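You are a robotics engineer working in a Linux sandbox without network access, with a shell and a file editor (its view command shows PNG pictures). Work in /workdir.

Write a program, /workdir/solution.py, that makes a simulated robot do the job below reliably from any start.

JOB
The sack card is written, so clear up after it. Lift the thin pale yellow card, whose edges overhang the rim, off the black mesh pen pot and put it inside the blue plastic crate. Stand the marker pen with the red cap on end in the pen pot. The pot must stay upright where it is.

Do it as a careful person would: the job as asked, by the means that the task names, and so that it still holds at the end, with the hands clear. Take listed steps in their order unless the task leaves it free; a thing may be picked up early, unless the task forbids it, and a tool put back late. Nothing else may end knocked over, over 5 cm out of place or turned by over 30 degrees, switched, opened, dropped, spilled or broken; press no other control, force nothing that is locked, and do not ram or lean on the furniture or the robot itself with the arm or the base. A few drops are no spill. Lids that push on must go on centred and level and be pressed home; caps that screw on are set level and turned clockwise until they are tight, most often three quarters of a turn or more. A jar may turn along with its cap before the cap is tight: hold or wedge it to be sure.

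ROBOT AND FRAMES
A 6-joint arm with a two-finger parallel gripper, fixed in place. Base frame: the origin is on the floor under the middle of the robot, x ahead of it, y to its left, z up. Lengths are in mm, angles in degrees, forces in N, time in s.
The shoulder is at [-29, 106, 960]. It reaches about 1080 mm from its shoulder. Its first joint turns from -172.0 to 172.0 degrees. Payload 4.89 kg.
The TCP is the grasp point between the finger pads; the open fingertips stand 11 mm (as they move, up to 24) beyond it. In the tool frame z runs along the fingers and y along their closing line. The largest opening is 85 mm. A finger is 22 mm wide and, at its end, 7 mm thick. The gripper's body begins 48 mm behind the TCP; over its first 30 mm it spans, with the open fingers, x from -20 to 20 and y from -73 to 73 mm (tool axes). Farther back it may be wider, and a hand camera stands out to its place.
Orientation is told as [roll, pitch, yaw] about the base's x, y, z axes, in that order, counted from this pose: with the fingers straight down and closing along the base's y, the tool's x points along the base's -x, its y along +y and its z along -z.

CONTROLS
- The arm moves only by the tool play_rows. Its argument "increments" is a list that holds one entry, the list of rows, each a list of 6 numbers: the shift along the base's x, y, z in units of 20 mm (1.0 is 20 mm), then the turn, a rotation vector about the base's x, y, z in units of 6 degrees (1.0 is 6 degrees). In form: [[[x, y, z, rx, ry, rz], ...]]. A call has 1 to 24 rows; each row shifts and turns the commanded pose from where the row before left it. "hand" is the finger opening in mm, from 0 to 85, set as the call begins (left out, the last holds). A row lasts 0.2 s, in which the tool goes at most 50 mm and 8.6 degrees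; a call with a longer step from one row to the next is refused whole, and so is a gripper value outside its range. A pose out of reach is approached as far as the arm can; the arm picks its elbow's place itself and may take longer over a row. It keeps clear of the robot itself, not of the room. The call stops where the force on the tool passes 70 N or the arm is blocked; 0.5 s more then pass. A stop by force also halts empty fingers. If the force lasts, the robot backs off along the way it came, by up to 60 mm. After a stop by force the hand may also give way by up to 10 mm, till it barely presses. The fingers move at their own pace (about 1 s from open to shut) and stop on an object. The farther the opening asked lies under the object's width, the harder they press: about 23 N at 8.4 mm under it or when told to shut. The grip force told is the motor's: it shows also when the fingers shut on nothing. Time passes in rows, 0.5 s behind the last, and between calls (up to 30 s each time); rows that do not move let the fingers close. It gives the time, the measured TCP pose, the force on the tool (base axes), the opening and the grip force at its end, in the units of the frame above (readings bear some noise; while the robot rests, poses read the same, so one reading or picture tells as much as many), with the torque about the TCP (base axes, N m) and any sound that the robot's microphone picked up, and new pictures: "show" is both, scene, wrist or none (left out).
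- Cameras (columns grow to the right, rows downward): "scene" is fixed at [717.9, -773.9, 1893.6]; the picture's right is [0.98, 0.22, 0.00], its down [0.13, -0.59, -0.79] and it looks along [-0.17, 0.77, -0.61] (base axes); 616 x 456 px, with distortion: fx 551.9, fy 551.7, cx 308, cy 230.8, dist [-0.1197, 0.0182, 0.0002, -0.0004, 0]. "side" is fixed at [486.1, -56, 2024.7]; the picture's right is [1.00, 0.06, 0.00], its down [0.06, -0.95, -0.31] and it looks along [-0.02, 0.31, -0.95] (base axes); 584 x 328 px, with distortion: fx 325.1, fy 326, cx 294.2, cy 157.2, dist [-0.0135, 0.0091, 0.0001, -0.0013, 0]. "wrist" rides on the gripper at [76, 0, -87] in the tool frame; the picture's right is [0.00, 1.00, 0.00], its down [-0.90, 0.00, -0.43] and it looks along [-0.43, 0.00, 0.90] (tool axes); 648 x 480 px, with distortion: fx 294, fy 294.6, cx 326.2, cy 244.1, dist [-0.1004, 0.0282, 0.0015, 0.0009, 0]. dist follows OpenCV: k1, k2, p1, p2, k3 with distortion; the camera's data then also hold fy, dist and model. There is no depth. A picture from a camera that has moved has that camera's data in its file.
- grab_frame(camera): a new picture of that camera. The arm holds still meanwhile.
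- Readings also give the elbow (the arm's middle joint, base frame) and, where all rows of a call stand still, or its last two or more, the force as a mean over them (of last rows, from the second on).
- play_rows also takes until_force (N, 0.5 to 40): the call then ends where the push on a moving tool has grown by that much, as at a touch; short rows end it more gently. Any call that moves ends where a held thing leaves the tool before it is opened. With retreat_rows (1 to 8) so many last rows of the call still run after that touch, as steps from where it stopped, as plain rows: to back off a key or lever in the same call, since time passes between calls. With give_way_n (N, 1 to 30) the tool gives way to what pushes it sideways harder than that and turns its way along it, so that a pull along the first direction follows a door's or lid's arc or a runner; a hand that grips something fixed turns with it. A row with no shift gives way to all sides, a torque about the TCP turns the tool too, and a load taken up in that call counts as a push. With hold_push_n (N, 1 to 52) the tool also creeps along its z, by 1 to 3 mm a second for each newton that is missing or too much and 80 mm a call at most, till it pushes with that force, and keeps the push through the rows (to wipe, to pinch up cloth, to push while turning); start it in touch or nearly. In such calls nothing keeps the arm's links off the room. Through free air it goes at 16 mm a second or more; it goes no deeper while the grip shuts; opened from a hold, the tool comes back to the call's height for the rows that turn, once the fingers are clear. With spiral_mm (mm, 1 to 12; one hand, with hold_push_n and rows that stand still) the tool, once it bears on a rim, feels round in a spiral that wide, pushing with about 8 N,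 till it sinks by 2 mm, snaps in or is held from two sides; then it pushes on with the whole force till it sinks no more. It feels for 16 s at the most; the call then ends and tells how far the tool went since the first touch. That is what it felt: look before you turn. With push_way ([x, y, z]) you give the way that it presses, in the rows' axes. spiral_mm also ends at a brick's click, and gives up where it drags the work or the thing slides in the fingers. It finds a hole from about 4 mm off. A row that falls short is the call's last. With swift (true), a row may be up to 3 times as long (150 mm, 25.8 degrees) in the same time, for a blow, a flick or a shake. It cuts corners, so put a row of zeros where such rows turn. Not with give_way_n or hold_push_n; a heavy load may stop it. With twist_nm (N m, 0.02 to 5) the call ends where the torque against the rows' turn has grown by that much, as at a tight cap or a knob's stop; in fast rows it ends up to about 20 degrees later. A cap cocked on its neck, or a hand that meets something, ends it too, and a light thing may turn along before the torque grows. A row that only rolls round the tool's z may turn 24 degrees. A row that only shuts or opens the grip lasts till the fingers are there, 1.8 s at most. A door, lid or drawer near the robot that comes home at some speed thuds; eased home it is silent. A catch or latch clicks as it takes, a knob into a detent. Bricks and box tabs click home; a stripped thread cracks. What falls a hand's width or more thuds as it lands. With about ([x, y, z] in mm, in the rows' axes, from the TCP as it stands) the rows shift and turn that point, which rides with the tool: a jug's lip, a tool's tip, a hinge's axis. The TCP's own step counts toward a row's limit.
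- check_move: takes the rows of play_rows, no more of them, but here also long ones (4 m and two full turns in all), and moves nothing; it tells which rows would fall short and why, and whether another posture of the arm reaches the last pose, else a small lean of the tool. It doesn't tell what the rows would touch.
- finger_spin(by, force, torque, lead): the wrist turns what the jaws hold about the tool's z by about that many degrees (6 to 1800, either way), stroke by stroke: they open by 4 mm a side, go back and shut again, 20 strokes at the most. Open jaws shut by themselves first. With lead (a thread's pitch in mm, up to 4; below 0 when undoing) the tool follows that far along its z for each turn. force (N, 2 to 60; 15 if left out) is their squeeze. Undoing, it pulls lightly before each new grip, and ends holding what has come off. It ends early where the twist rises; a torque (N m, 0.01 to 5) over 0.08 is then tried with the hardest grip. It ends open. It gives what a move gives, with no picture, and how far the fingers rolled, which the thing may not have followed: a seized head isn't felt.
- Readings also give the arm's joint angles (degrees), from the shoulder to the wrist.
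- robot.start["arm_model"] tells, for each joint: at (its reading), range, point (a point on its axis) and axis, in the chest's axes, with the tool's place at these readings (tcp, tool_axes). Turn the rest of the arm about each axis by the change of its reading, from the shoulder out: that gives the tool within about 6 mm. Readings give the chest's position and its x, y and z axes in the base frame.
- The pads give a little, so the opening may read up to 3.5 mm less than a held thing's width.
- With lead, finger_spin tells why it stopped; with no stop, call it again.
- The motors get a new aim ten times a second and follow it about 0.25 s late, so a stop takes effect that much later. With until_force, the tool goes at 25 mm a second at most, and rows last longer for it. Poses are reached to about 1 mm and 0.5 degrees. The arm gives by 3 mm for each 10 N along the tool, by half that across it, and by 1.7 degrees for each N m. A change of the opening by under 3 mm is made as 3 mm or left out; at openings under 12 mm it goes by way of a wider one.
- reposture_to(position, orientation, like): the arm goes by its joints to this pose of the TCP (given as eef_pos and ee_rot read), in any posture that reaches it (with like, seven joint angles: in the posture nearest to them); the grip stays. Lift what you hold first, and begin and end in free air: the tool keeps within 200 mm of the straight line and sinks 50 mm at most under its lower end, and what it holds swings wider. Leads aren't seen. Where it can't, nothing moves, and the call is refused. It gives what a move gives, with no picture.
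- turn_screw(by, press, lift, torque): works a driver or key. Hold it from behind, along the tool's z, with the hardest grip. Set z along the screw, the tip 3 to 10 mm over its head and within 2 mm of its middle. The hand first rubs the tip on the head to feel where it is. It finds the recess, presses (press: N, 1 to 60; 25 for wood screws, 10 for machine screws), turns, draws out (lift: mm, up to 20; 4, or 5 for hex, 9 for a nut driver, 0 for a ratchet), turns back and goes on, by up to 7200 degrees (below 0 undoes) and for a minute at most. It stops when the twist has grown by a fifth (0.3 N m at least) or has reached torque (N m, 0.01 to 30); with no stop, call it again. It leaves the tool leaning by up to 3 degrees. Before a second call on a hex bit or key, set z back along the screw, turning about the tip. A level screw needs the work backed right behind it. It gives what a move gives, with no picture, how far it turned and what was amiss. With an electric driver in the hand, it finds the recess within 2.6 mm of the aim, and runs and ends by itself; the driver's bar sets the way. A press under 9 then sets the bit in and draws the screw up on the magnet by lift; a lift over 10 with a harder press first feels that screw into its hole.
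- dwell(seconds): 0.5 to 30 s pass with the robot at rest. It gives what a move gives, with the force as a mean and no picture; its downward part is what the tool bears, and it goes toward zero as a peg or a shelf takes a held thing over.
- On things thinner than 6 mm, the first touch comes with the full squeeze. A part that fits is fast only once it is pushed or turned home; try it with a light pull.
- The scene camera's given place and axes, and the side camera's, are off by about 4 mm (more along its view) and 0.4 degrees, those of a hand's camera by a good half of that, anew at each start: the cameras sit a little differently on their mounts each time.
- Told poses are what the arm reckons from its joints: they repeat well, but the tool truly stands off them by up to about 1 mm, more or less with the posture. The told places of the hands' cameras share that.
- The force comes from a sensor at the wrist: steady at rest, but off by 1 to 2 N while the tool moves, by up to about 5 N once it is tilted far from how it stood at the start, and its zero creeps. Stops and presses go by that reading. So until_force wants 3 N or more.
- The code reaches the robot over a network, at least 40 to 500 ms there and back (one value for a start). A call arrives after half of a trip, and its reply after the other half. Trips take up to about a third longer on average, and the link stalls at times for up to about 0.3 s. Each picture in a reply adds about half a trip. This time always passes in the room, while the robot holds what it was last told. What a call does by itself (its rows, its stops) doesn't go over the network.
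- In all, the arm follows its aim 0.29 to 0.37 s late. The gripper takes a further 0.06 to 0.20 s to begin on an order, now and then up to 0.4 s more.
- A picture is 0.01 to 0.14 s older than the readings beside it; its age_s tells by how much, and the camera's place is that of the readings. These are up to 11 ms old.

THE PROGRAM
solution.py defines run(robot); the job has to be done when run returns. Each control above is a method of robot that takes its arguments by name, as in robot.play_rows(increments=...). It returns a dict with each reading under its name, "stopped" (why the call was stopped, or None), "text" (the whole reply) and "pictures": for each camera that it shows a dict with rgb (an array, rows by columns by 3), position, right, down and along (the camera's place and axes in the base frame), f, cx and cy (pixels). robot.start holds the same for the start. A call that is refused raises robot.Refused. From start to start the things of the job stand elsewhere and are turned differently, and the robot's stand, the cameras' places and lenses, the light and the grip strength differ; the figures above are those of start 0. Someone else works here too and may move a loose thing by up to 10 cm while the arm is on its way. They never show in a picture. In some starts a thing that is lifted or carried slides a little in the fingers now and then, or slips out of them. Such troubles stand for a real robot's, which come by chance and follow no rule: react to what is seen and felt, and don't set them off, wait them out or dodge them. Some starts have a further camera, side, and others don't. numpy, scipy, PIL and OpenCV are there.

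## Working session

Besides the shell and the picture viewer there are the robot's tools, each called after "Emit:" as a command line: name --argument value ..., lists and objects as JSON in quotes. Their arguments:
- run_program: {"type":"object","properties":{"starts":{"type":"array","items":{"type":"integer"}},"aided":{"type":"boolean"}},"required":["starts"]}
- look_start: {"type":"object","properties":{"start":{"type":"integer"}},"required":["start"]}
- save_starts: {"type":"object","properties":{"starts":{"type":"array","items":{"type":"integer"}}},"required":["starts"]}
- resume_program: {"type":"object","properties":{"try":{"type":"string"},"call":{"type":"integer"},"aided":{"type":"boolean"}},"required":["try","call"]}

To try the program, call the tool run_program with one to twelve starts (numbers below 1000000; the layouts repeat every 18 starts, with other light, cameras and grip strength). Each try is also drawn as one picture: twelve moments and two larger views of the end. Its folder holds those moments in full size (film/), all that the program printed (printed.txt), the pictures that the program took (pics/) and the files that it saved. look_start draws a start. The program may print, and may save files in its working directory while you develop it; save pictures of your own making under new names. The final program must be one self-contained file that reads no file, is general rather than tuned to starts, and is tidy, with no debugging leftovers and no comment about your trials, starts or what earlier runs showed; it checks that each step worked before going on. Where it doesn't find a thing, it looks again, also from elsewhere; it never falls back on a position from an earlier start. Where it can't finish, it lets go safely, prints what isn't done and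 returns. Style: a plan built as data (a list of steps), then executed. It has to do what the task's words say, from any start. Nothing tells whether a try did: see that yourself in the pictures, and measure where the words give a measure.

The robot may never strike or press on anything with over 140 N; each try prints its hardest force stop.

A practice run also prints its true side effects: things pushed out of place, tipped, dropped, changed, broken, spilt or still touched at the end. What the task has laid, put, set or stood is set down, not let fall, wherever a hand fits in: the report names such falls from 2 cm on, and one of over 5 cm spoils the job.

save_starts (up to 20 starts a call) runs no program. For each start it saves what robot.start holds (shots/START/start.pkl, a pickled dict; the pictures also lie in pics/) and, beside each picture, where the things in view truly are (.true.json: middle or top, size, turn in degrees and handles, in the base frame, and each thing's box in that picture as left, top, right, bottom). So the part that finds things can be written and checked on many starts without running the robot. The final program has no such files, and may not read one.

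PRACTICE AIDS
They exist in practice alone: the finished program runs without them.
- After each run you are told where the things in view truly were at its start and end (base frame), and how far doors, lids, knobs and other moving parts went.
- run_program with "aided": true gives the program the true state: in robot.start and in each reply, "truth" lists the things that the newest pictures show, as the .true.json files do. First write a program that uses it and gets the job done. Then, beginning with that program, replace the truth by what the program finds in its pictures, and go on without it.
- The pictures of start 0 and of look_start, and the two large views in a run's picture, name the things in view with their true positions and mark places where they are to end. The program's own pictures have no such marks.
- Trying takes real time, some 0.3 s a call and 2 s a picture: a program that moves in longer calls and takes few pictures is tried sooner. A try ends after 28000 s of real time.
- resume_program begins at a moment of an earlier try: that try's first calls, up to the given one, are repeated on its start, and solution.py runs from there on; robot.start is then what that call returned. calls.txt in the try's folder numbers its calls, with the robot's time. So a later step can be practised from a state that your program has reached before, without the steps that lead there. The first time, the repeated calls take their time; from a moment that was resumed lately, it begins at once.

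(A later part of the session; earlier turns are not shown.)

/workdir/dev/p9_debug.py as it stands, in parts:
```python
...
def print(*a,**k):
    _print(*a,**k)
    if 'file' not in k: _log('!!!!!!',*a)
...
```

Emit:
run_program --starts '[120,121,122,123,124,125,40417,73012,215930,388806,650021,912345]'

```text
start 120: the program ran to its end; ended at 189 s after 94 calls; force stops 0; side effects: none; picture: runs/032_start120/film.png
truly, at the start (base frame, mm): sack card middle [534.0, 244.0, 978.0], turned 169.0 degrees; plastic crate middle [648.0, 696.0, 965.0], turned -158.0 degrees; marker pen middle [644.0, 27.0, 889.0], turned 174.0 degrees; pen pot middle [534.0, 244.0, 929.0], turned 169.0 degrees
truly, at the end (base frame, mm): sack card middle [657.0, 742.0, 892.0], turned 171.0 degrees; plastic crate middle [648.0, 696.0, 965.0], turned -158.0 degrees; marker pen middle [540.0, 231.0, 948.0], turned -65.0 degrees; pen pot middle [534.0, 244.0, 929.0], turned 169.0 degrees; cardboard box front flap middle [742.0, 150.0, 1087.0], turned to 6.0 degrees (shut -90.0, open 60.0); cardboard box left flap middle [828.0, 267.0, 1083.0], turned to 7.0 degrees (shut -90.0, open 60.0)
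truly, parts that move: cardboard box front flap turns from -90 (shut) to 60 (open) degrees: 6 at the start, 6 to 6 on the way, 6 at the end; cardboard box left flap turns from -90 (shut) to 60 (open) degrees: 7 at the start, 7 to 7 on the way, 7 at the end; cardboard box right flap turns from -90 (shut) to 60 (open) degrees: 5 at the start, 5 to 5 on the way, 5 at the end; cardboard box back flap turns from -90 (shut) to 60 (open) degrees: 4 at the start, 4 to 4 on the way, 4 at the end; left supplies bench drawer slides from 0 (shut) to 385 (open) mm: 0 at the start, 0 to 0 on the way, 0 at the end; spray bottle trigger turns from 0 (shut) to 20 (open) degrees: -0 at the start, -0 to -0 on the way, -0 at the end; right supplies bench drawer slides from 0 (shut) to 385 (open) mm: 0 at the start, 0 to 0 on the way, 0 at the end
Done: put the card inside the crate
Done: stand the marker in the pot

start 121: the program ran to its end; ended at 174 s after 93 calls; force stops 0; side effects: none; picture: runs/032_start121/film.png
truly, at the start (base frame, mm): sack card middle [618.0, 133.0, 978.0], turned 91.0 degrees; plastic crate middle [610.0, 652.0, 965.0], turned 117.0 degrees; marker pen middle [507.0, 275.0, 889.0], turned -6.0 degrees; pen pot middle [618.0, 133.0, 929.0], turned 91.0 degrees
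truly, at the end (base frame, mm): sack card middle [641.0, 613.0, 892.0], turned 85.0 degrees; plastic crate middle [610.0, 652.0, 965.0], turned 117.0 degrees; marker pen middle [633.0, 132.0, 950.0], turned -5.0 degrees; pen pot middle [618.0, 133.0, 929.0], turned 91.0 degrees; cardboard box front flap middle [692.0, 150.0, 1087.0], turned to 6.0 degrees (shut -90.0, open 60.0); cardboard box left flap middle [778.0, 267.0, 1083.0], turned to 7.0 degrees (shut -90.0, open 60.0); cardboard box right flap middle [778.0, 34.0, 1083.0], turned to 5.0 degrees (shut -90.0, open 60.0); cardboard box back flap middle [863.0, 150.0, 1088.0], turned to 4.0 degrees (shut -90.0, open 60.0); cardboard box middle [778.0, 150.0, 961.0], turned -90.0 degrees; label roll middle [498.0, -60.0, 932.0], turned 0.0 degrees; label roll middle [548.0, -170.0, 932.0], turned 0.0 degrees
truly, parts that move: cardboard box front flap turns from -90 (shut) to 60 (open) degrees: 6 at the start, 6 to 6 on the way, 6 at the end; cardboard box left flap turns from -90 (shut) to 60 (open) degrees: 7 at the start, 7 to 7 on the way, 7 at the end; cardboard box right flap turns from -90 (shut) to 60 (open) degrees: 5 at the start, 5 to 5 on the way, 5 at the end; cardboard box back flap turns from -90 (shut) to 60 (open) degrees: 4 at the start, 4 to 4 on the way, 4 at the end; spray bottle trigger turns from 0 (shut) to 20 (open) degrees: -0 at the start, -0 to -0 on the way, -0 at the end; left supplies bench drawer slides from 0 (shut) to 385 (open) mm: 0 at the start, 0 to 0 on the way, 0 at the end
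Done: put the card inside the crate
Done: stand the marker in the pot

start 122: the program ran to its end; ended at 202 s after 93 calls; force stops 0; side effects: none; picture: runs/032_start122/film.png
truly, at the start (base frame, mm): sack card middle [549.0, 372.0, 978.0], turned 178.0 degrees; plastic crate middle [774.0, 669.0, 965.0], turned -6.0 degrees; marker pen middle [612.0, 179.0, 889.0], turned -54.0 degrees; pen pot middle [549.0, 372.0, 929.0], turned 178.0 degrees
truly, at the end (base frame, mm): sack card middle [777.0, 678.0, 892.0], turned 122.0 degrees; plastic crate middle [774.0, 669.0, 965.0], turned -6.0 degrees; marker pen middle [549.0, 367.0, 951.0], turned -1.0 degrees; pen pot middle [549.0, 372.0, 929.0], turned 178.0 degrees
truly, parts that move: cardboard box front flap turns from -90 (shut) to 60 (open) degrees: 6 at the start, 6 to 6 on the way, 6 at the end; cardboard box left flap turns from -90 (shut) to 60 (open) degrees: 7 at the start, 7 to 7 on the way, 7 at the end; left supplies bench drawer slides from 0 (shut) to 385 (open) mm: 0 at the start, 0 to 0 on the way, 0 at the end; cardboard box right flap turns from -90 (shut) to 60 (open) degrees: 5 at the start, 5 to 5 on the way, 5 at the end; cardboard box back flap turns from -90 (shut) to 60 (open) degrees: 4 at the start, 4 to 4 on the way, 4 at the end; right supplies bench drawer slides from 0 (shut) to 385 (open) mm: 0 at the start, 0 to 0 on the way, 0 at the end
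Done: put the card inside the crate
Done: stand the marker in the pot

start 123: the program ran to its end; ended at 190 s after 95 calls; force stops 0; side effects: none; picture: runs/032_start123/film.png
truly, at the start (base frame, mm): sack card middle [484.0, 142.0, 978.0], turned 66.0 degrees; plastic crate middle [567.0, 551.0, 965.0], turned -121.0 degrees; marker pen middle [596.0, 62.0, 889.0], turned -116.0 degrees; pen pot middle [484.0, 142.0, 929.0], turned 66.0 degrees; cardboard box front flap middle [692.0, 150.0, 1087.0], turned to 6.0 degrees (shut -90.0, open 60.0)
truly, at the end (base frame, mm): sack card middle [572.0, 501.0, 892.0], turned 54.0 degrees; plastic crate middle [567.0, 551.0, 965.0], turned -121.0 degrees; marker pen middle [483.0, 143.0, 951.0], turned -20.0 degrees; pen pot middle [484.0, 142.0, 929.0], turned 66.0 degrees; cardboard box front flap middle [692.0, 150.0, 1087.0], turned to 6.0 degrees (shut -90.0, open 60.0); cardboard box left flap middle [778.0, 267.0, 1083.0], turned to 7.0 degrees (shut -90.0, open 60.0); cardboard box right flap middle [778.0, 34.0, 1083.0], turned to 5.0 degrees (shut -90.0, open 60.0); label roll middle [498.0, -187.0, 932.0], turned 0.0 degrees
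truly, parts that move: cardboard box front flap turns from -90 (shut) to 60 (open) degrees: 6 at the start, 6 to 6 on the way, 6 at the end; cardboard box left flap turns from -90 (shut) to 60 (open) degrees: 7 at the start, 7 to 7 on the way, 7 at the end; cardboard box right flap turns from -90 (shut) to 60 (open) degrees: 5 at the start, 5 to 5 on the way, 5 at the end; cardboard box back flap turns from -90 (shut) to 60 (open) degrees: 4 at the start, 4 to 4 on the way, 4 at the end; spray bottle trigger turns from 0 (shut) to 20 (open) degrees: -0 at the start, -0 to -0 on the way, -0 at the end
Done: put the card inside the crate
Done: stand the marker in the pot

start 124: the program ran to its end; ended at 182 s after 85 calls; force stops 0; side effects: none; picture: runs/032_start124/film.png
truly, at the start (base frame, mm): sack card middle [525.0, 303.0, 978.0], turned 21.0 degrees; plastic crate middle [654.0, 594.0, 965.0], turned 86.0 degrees; marker pen middle [567.0, 144.0, 889.0], turned 82.0 degrees; pen pot middle [525.0, 303.0, 929.0], turned 21.0 degrees; cardboard box front flap middle [692.0, 150.0, 1087.0], turned to 6.0 degrees (shut -90.0, open 60.0); cardboard box right flap middle [778.0, 34.0, 1083.0], turned to 5.0 degrees (shut -90.0, open 60.0); cardboard box left flap middle [778.0, 267.0, 1083.0], turned to 7.0 degrees (shut -90.0, open 60.0); label roll middle [545.0, -100.0, 932.0], turned 0.0 degrees; cardboard box back flap middle [863.0, 150.0, 1088.0], turned to 4.0 degrees (shut -90.0, open 60.0)
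truly, at the end (base frame, mm): sack card middle [615.0, 592.0, 892.0], turned 67.0 degrees; plastic crate middle [654.0, 594.0, 965.0], turned 86.0 degrees; marker pen middle [527.0, 303.0, 951.0], turned 51.0 degrees; pen pot middle [525.0, 303.0, 929.0], turned 21.0 degrees; cardboard box front flap middle [692.0, 150.0, 1087.0], turned to 6.0 degrees (shut -90.0, open 60.0); cardboard box left flap middle [778.0, 267.0, 1083.0], turned to 7.0 degrees (shut -90.0, open 60.0)
truly, parts that move: cardboard box front flap turns from -90 (shut) to 60 (open) degrees: 6 at the start, 6 to 6 on the way, 6 at the end; cardboard box right flap turns from -90 (shut) to 60 (open) degrees: 5 at the start, 5 to 5 on the way, 5 at the end; cardboard box left flap turns from -90 (shut) to 60 (open) degrees: 7 at the start, 7 to 7 on the way, 7 at the end; cardboard box back flap turns from -90 (shut) to 60 (open) degrees: 4 at the start, 4 to 4 on the way, 4 at the end; spray bottle trigger turns from 0 (shut) to 20 (open) degrees: -0 at the start, -0 to -0 on the way, -0 at the end
lay the card down: stopped in row 16: the held thing left the tool; the commanded pose is now the measured one
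Done: put the card inside the crate
Done: stand the marker in the pot

start 125: the program ran to its end; ended at 222 s after 94 calls; force stops 0; side effects: none; picture: runs/032_start125/film.png
truly, at the start (base frame, mm): sack card middle [626.0, -64.0, 978.0], turned 26.0 degrees; plastic crate middle [589.0, 521.0, 965.0], turned 80.0 degrees; marker pen middle [476.0, -71.0, 889.0], turned 24.0 degrees; pen pot middle [626.0, -64.0, 929.0], turned 26.0 degrees
truly, at the end (base frame, mm): sack card middle [597.0, 494.0, 892.0], turned 103.0 degrees; plastic crate middle [589.0, 521.0, 965.0], turned 80.0 degrees; marker pen middle [642.0, -63.0, 950.0], turned 6.0 degrees; pen pot middle [626.0, -64.0, 929.0], turned 26.0 degrees; cardboard box front flap middle [742.0, 50.0, 1087.0], turned to 6.0 degrees (shut -90.0, open 60.0); cardboard box right flap middle [828.0, -66.0, 1083.0], turned to 5.0 degrees (shut -90.0, open 60.0); cardboard box left flap middle [828.0, 167.0, 1083.0], turned to 7.0 degrees (shut -90.0, open 60.0); label roll middle [548.0, -239.0, 932.0], turned 0.0 degrees; cardboard box middle [828.0, 50.0, 961.0], turned -90.0 degrees; cardboard box back flap middle [913.0, 50.0, 1088.0], turned to 4.0 degrees (shut -90.0, open 60.0)
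truly, parts that move: cardboard box front flap turns from -90 (shut) to 60 (open) degrees: 6 at the start, 6 to 6 on the way, 6 at the end; cardboard box left flap turns from -90 (shut) to 60 (open) degrees: 7 at the start, 7 to 7 on the way, 7 at the end; cardboard box right flap turns from -90 (shut) to 60 (open) degrees: 5 at the start, 5 to 5 on the way, 5 at the end; cardboard box back flap turns from -90 (shut) to 60 (open) degrees: 4 at the start, 4 to 4 on the way, 4 at the end; spray bottle trigger turns from 0 (shut) to 20 (open) degrees: -0 at the start, -0 to -0 on the way, -0 at the end
Done: put the card inside the crate
Done: stand the marker in the pot

start 40417: the program ran to its end; ended at 204 s after 93 calls; force stops 0; side effects: none; picture: runs/032_start40417/film.png
truly, at the start (base frame, mm): sack card middle [500.0, 317.0, 978.0], turned 45.0 degrees; plastic crate middle [711.0, 617.0, 965.0], turned 92.0 degrees; marker pen middle [469.0, 114.0, 889.0], turned 98.0 degrees; pen pot middle [500.0, 317.0, 929.0], turned 45.0 degrees; label roll middle [548.0, -99.0, 932.0], turned 0.0 degrees
truly, at the end (base frame, mm): sack card middle [724.0, 698.0, 892.0], turned 42.0 degrees; plastic crate middle [711.0, 617.0, 965.0], turned 92.0 degrees; marker pen middle [500.0, 320.0, 951.0], turned 104.0 degrees; pen pot middle [500.0, 317.0, 929.0], turned 45.0 degrees; cardboard box front flap middle [742.0, 100.0, 1087.0], turned to 6.0 degrees (shut -90.0, open 60.0)
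truly, parts that move: cardboard box front flap turns from -90 (shut) to 60 (open) degrees: 6 at the start, 6 to 6 on the way, 6 at the end; cardboard box left flap turns from -90 (shut) to 60 (open) degrees: 7 at the start, 7 to 7 on the way, 7 at the end; cardboard box right flap turns from -90 (shut) to 60 (open) degrees: 5 at the start, 5 to 5 on the way, 5 at the end; left supplies bench drawer slides from 0 (shut) to 385 (open) mm: 0 at the start, 0 to 0 on the way, 0 at the end; cardboard box back flap turns from -90 (shut) to 60 (open) degrees: 4 at the start, 4 to 4 on the way, 4 at the end
Done: put the card inside the crate
Done: stand the marker in the pot

start 73012: the program ran to its end; ended at 254 s after 125 calls; force stops 0; side effects: none; picture: runs/032_start73012/film.png
truly, at the start (base frame, mm): sack card middle [538.0, 285.0, 978.0], turned 154.0 degrees; plastic crate middle [701.0, 636.0, 965.0], turned 156.0 degrees; marker pen middle [549.0, 133.0, 889.0], turned -160.0 degrees; pen pot middle [538.0, 285.0, 929.0], turned 154.0 degrees; cardboard box front flap middle [792.0, 150.0, 1087.0], turned to 6.0 degrees (shut -90.0, open 60.0); label roll middle [662.0, -100.0, 932.0], turned 0.0 degrees
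truly, at the end (base frame, mm): sack card middle [727.0, 629.0, 892.0], turned 161.0 degrees; plastic crate middle [701.0, 636.0, 965.0], turned 156.0 degrees; marker pen middle [540.0, 283.0, 951.0], turned 155.0 degrees; pen pot middle [538.0, 285.0, 929.0], turned 154.0 degrees; cardboard box front flap middle [792.0, 150.0, 1087.0], turned to 6.0 degrees (shut -90.0, open 60.0)
truly, parts that move: cardboard box front flap turns from -90 (shut) to 60 (open) degrees: 6 at the start, 6 to 6 on the way, 6 at the end; cardboard box left flap turns from -90 (shut) to 60 (open) degrees: 7 at the start, 7 to 7 on the way, 7 at the end; cardboard box right flap turns from -90 (shut) to 60 (open) degrees: 5 at the start, 5 to 5 on the way, 5 at the end; cardboard box back flap turns from -90 (shut) to 60 (open) degrees: 4 at the start, 4 to 4 on the way, 4 at the end; left supplies bench drawer slides from 0 (shut) to 385 (open) mm: 0 at the start, 0 to 0 on the way, 0 at the end; right supplies bench drawer slides from 0 (shut) to 385 (open) mm: 0 at the start, 0 to 0 on the way, 0 at the end; spray bottle trigger turns from 0 (shut) to 20 (open) degrees: -0 at the start, -0 to -0 on the way, -0 at the end
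grip the marker and lift it: the marker is not seen at its place
Done: put the card inside the crate
Done: stand the marker in the pot

start 215930: the program ran to its end; ended at 245 s after 126 calls; force stops 0; side effects: none; picture: runs/032_start215930/film.png
truly, at the start (base frame, mm): sack card middle [498.0, 329.0, 978.0], turned -172.0 degrees; plastic crate middle [692.0, 702.0, 965.0], turned -180.0 degrees; marker pen middle [609.0, 191.0, 889.0], turned 22.0 degrees; pen pot middle [498.0, 329.0, 929.0], turned -172.0 degrees
truly, at the end (base frame, mm): sack card middle [721.0, 718.0, 892.0], turned 143.0 degrees; plastic crate middle [692.0, 702.0, 965.0], turned -180.0 degrees; marker pen middle [486.0, 329.0, 948.0], turned -172.0 degrees; pen pot middle [498.0, 329.0, 929.0], turned -172.0 degrees; cardboard box front flap middle [742.0, 150.0, 1087.0], turned to 6.0 degrees (shut -90.0, open 60.0)
truly, parts that move: cardboard box front flap turns from -90 (shut) to 60 (open) degrees: 6 at the start, 6 to 6 on the way, 6 at the end; cardboard box left flap turns from -90 (shut) to 60 (open) degrees: 7 at the start, 7 to 7 on the way, 7 at the end; cardboard box right flap turns from -90 (shut) to 60 (open) degrees: 5 at the start, 5 to 5 on the way, 5 at the end; left supplies bench drawer slides from 0 (shut) to 385 (open) mm: 0 at the start, 0 to 0 on the way, 0 at the end; cardboard box back flap turns from -90 (shut) to 60 (open) degrees: 4 at the start, 4 to 4 on the way, 4 at the end
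grip the marker and lift it: the marker is not seen at its place
Done: put the card inside the crate
Done: stand the marker in the pot

start 388806: the program ran to its end; ended at 251 s after 124 calls; force stops 0; side effects: none; picture: runs/032_start388806/film.png
truly, at the start (base frame, mm): sack card middle [440.0, 453.0, 978.0], turned 107.0 degrees; plastic crate middle [626.0, 696.0, 965.0], turned -180.0 degrees; marker pen middle [512.0, 263.0, 889.0], turned 173.0 degrees; pen pot middle [440.0, 453.0, 929.0], turned 107.0 degrees
truly, at the end (base frame, mm): sack card middle [634.0, 699.0, 892.0], turned 95.0 degrees; plastic crate middle [626.0, 696.0, 965.0], turned -179.0 degrees; marker pen middle [429.0, 465.0, 950.0], turned 129.0 degrees; pen pot middle [440.0, 453.0, 929.0], turned 107.0 degrees
truly, parts that move: cardboard box front flap turns from -90 (shut) to 60 (open) degrees: 6 at the start, 6 to 6 on the way, 6 at the end; cardboard box left flap turns from -90 (shut) to 60 (open) degrees: 7 at the start, 7 to 7 on the way, 7 at the end; cardboard box right flap turns from -90 (shut) to 60 (open) degrees: 5 at the start, 5 to 5 on the way, 5 at the end; left supplies bench drawer slides from 0 (shut) to 385 (open) mm: 0 at the start, 0 to 0 on the way, 0 at the end; cardboard box back flap turns from -90 (shut) to 60 (open) degrees: 4 at the start, 4 to 4 on the way, 4 at the end
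grip the marker and lift it: the marker is not seen at its place
Done: put the card inside the crate
Done: stand the marker in the pot

start 650021: the program ran to its end; ended at 205 s after 94 calls; force stops 0; side effects: none; picture: runs/032_start650021/film.png
truly, at the start (base frame, mm): sack card middle [626.0, 191.0, 978.0], turned -119.0 degrees; plastic crate middle [529.0, 566.0, 965.0], turned 71.0 degrees; marker pen middle [511.0, 218.0, 889.0], turned -86.0 degrees; pen pot middle [626.0, 191.0, 929.0], turned -119.0 degrees
truly, at the end (base frame, mm): sack card middle [553.0, 533.0, 892.0], turned -103.0 degrees; plastic crate middle [529.0, 566.0, 965.0], turned 71.0 degrees; marker pen middle [627.0, 188.0, 951.0], turned -27.0 degrees; pen pot middle [626.0, 191.0, 929.0], turned -119.0 degrees; cardboard box front flap middle [692.0, 150.0, 1087.0], turned to 6.0 degrees (shut -90.0, open 60.0); cardboard box left flap middle [778.0, 267.0, 1083.0], turned to 7.0 degrees (shut -90.0, open 60.0); cardboard box right flap middle [778.0, 34.0, 1083.0], turned to 5.0 degrees (shut -90.0, open 60.0); cardboard box back flap middle [863.0, 150.0, 1088.0], turned to 4.0 degrees (shut -90.0, open 60.0); cardboard box middle [778.0, 150.0, 961.0], turned -90.0 degrees; label roll middle [573.0, -100.0, 932.0], turned 0.0 degrees
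truly, parts that move: cardboard box front flap turns from -90 (shut) to 60 (open) degrees: 6 at the start, 6 to 6 on the way, 6 at the end; cardboard box left flap turns from -90 (shut) to 60 (open) degrees: 7 at the start, 7 to 7 on the way, 7 at the end; cardboard box right flap turns from -90 (shut) to 60 (open) degrees: 5 at the start, 5 to 5 on the way, 5 at the end; cardboard box back flap turns from -90 (shut) to 60 (open) degrees: 4 at the start, 4 to 4 on the way, 4 at the end; spray bottle trigger turns from 0 (shut) to 20 (open) degrees: -0 at the start, -0 to -0 on the way, -0 at the end
Done: put the card inside the crate
Done: stand the marker in the pot

start 912345: the program ran to its end; ended at 226 s after 95 calls; force stops 0; side effects: none; picture: runs/032_start912345/film.png
truly, at the start (base frame, mm): sack card middle [484.0, 142.0, 978.0], turned 66.0 degrees; plastic crate middle [567.0, 551.0, 965.0], turned -121.0 degrees; marker pen middle [596.0, 62.0, 889.0], turned -116.0 degrees; pen pot middle [484.0, 142.0, 929.0], turned 66.0 degrees; cardboard box front flap middle [692.0, 150.0, 1087.0], turned to 6.0 degrees (shut -90.0, open 60.0)
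truly, at the end (base frame, mm): sack card middle [573.0, 500.0, 892.0], turned 54.0 degrees; plastic crate middle [567.0, 551.0, 965.0], turned -121.0 degrees; marker pen middle [485.0, 141.0, 951.0], turned -19.0 degrees; pen pot middle [484.0, 142.0, 929.0], turned 66.0 degrees; cardboard box front flap middle [692.0, 150.0, 1087.0], turned to 6.0 degrees (shut -90.0, open 60.0); cardboard box left flap middle [778.0, 267.0, 1083.0], turned to 7.0 degrees (shut -90.0, open 60.0); cardboard box right flap middle [778.0, 34.0, 1083.0], turned to 5.0 degrees (shut -90.0, open 60.0); label roll middle [498.0, -187.0, 932.0], turned 0.0 degrees
truly, parts that move: cardboard box front flap turns from -90 (shut) to 60 (open) degrees: 6 at the start, 6 to 6 on the way, 6 at the end; cardboard box left flap turns from -90 (shut) to 60 (open) degrees: 7 at the start, 7 to 7 on the way, 7 at the end; cardboard box right flap turns from -90 (shut) to 60 (open) degrees: 5 at the start, 5 to 5 on the way, 5 at the end; cardboard box back flap turns from -90 (shut) to 60 (open) degrees: 4 at the start, 4 to 4 on the way, 4 at the end; spray bottle trigger turns from 0 (shut) to 20 (open) degrees: -0 at the start, -0 to -0 on the way, -0 at the end
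Done: put the card inside the crate
Done: stand the marker in the pot
```

```bash
cd /workdir; cmp solution.py runs/032_start120/solution.py && cmp solution.py runs/031_start108/solution.py && echo same
python3 - <<'E'
import glob,json,os
from PIL import Image, ImageDraw
runs=['031_start108','031_start113','031_start118','032_start73012','032_start215930','032_start388806']
W,H=420,311
im=Image.new('RGB',(W*4,H*3))
for i,r in enumerate(runs):
    sc=sorted(glob.glob(f'runs/{r}/pics/*_scene.png'))
    print(r,[os.path.basename(s)[:3] for s in sc])
    for j,s in enumerate((sc[-3],sc[-2])):
        p=Image.open(s).convert('RGB').resize((W,H),Image.LANCZOS)
        ImageDraw.Draw(p).text((4,4),r[4:]+' '+os.path.basename(s)[:3],fill=(255,255,0))
        im.paste(p,((i%2*2+j)*W,i//2*H))
im.save('/tmp/moved.png')
for f in glob.glob('shots/6/**/*.true.json',recursive=True)[:1]:
    print(open(f).read()[:900])
E
```

```text
same
031_start108 ['000', '015', '065', '098', '120']
031_start113 ['000', '015', '049', '078', '109', '131']
031_start118 ['000', '015', '049', '078', '110', '134']
032_start73012 ['000', '015', '049', '079', '109', '132']
032_start215930 ['000', '015', '051', '078', '108', '133']
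032_start388806 ['000', '015', '049', '078', '111', '133']
{"time_s": 0.0, "things": [{"name": "sack card", "centre": [440.0, 453.0, 978.0], "size": [127.0, 76.0, 0.0], "yaw": 107.0, "tilt": 0, "foot_top_z": [978.0, 978.0], "box": [277, 384, 355, 423]}, {"name": "plastic crate", "centre": [626.0, 696.0, 965.0], "size": [400.0, 300.0, 170.0], "yaw": -180.0, "tilt": 0, "foot_top_z": [880.0, 1050.0], "handles": [[821.0, 698.0, 1035.0], [431.0, 694.0, 1035.0]], "box": [355, 358, 491, 489]}, {"name": "marker pen", "centre": [512.0, 263.0, 889.0], "size": [135.0, 20.0, 18.0], "yaw": 173.0, "tilt": 0, "foot_top_z": [880.0, 898.0], "box": [227, 364, 237, 410]}, {"name": "pen pot", "centre": [440.0, 453.0, 929.0], "size": [80.0, 80.0, 98.0], "yaw": 107.0, "tilt": 0, "foot_top_z": [880.0, 978.0], "box": [296, 349, 338, 418]}]}
```

View /tmp/moved.png

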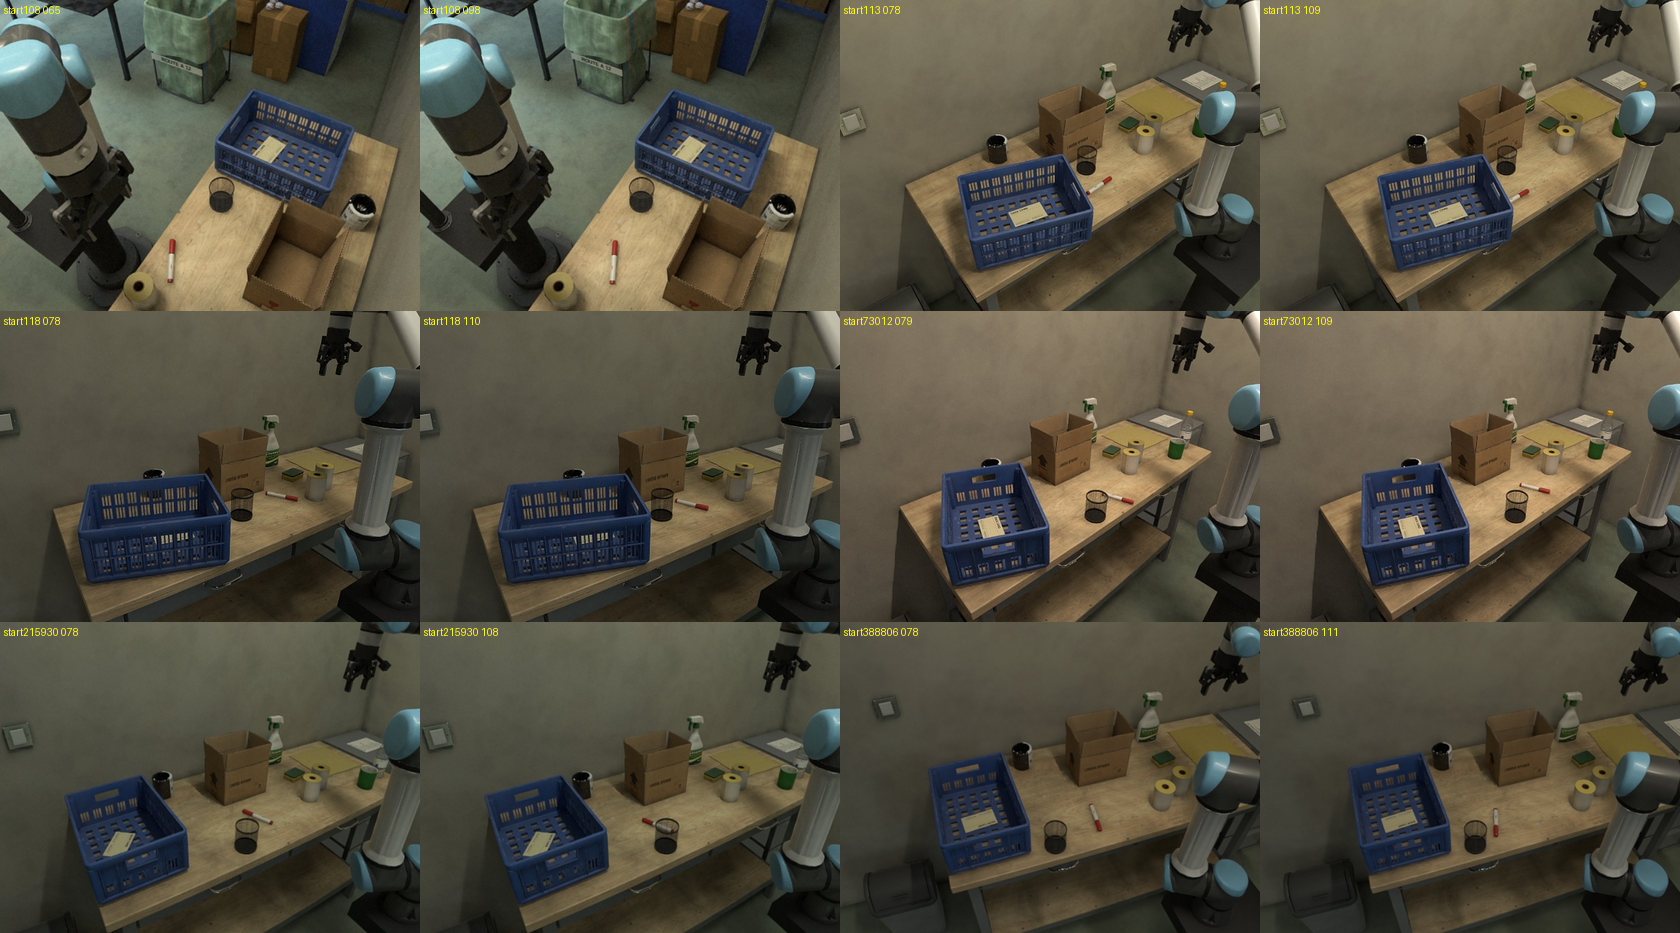

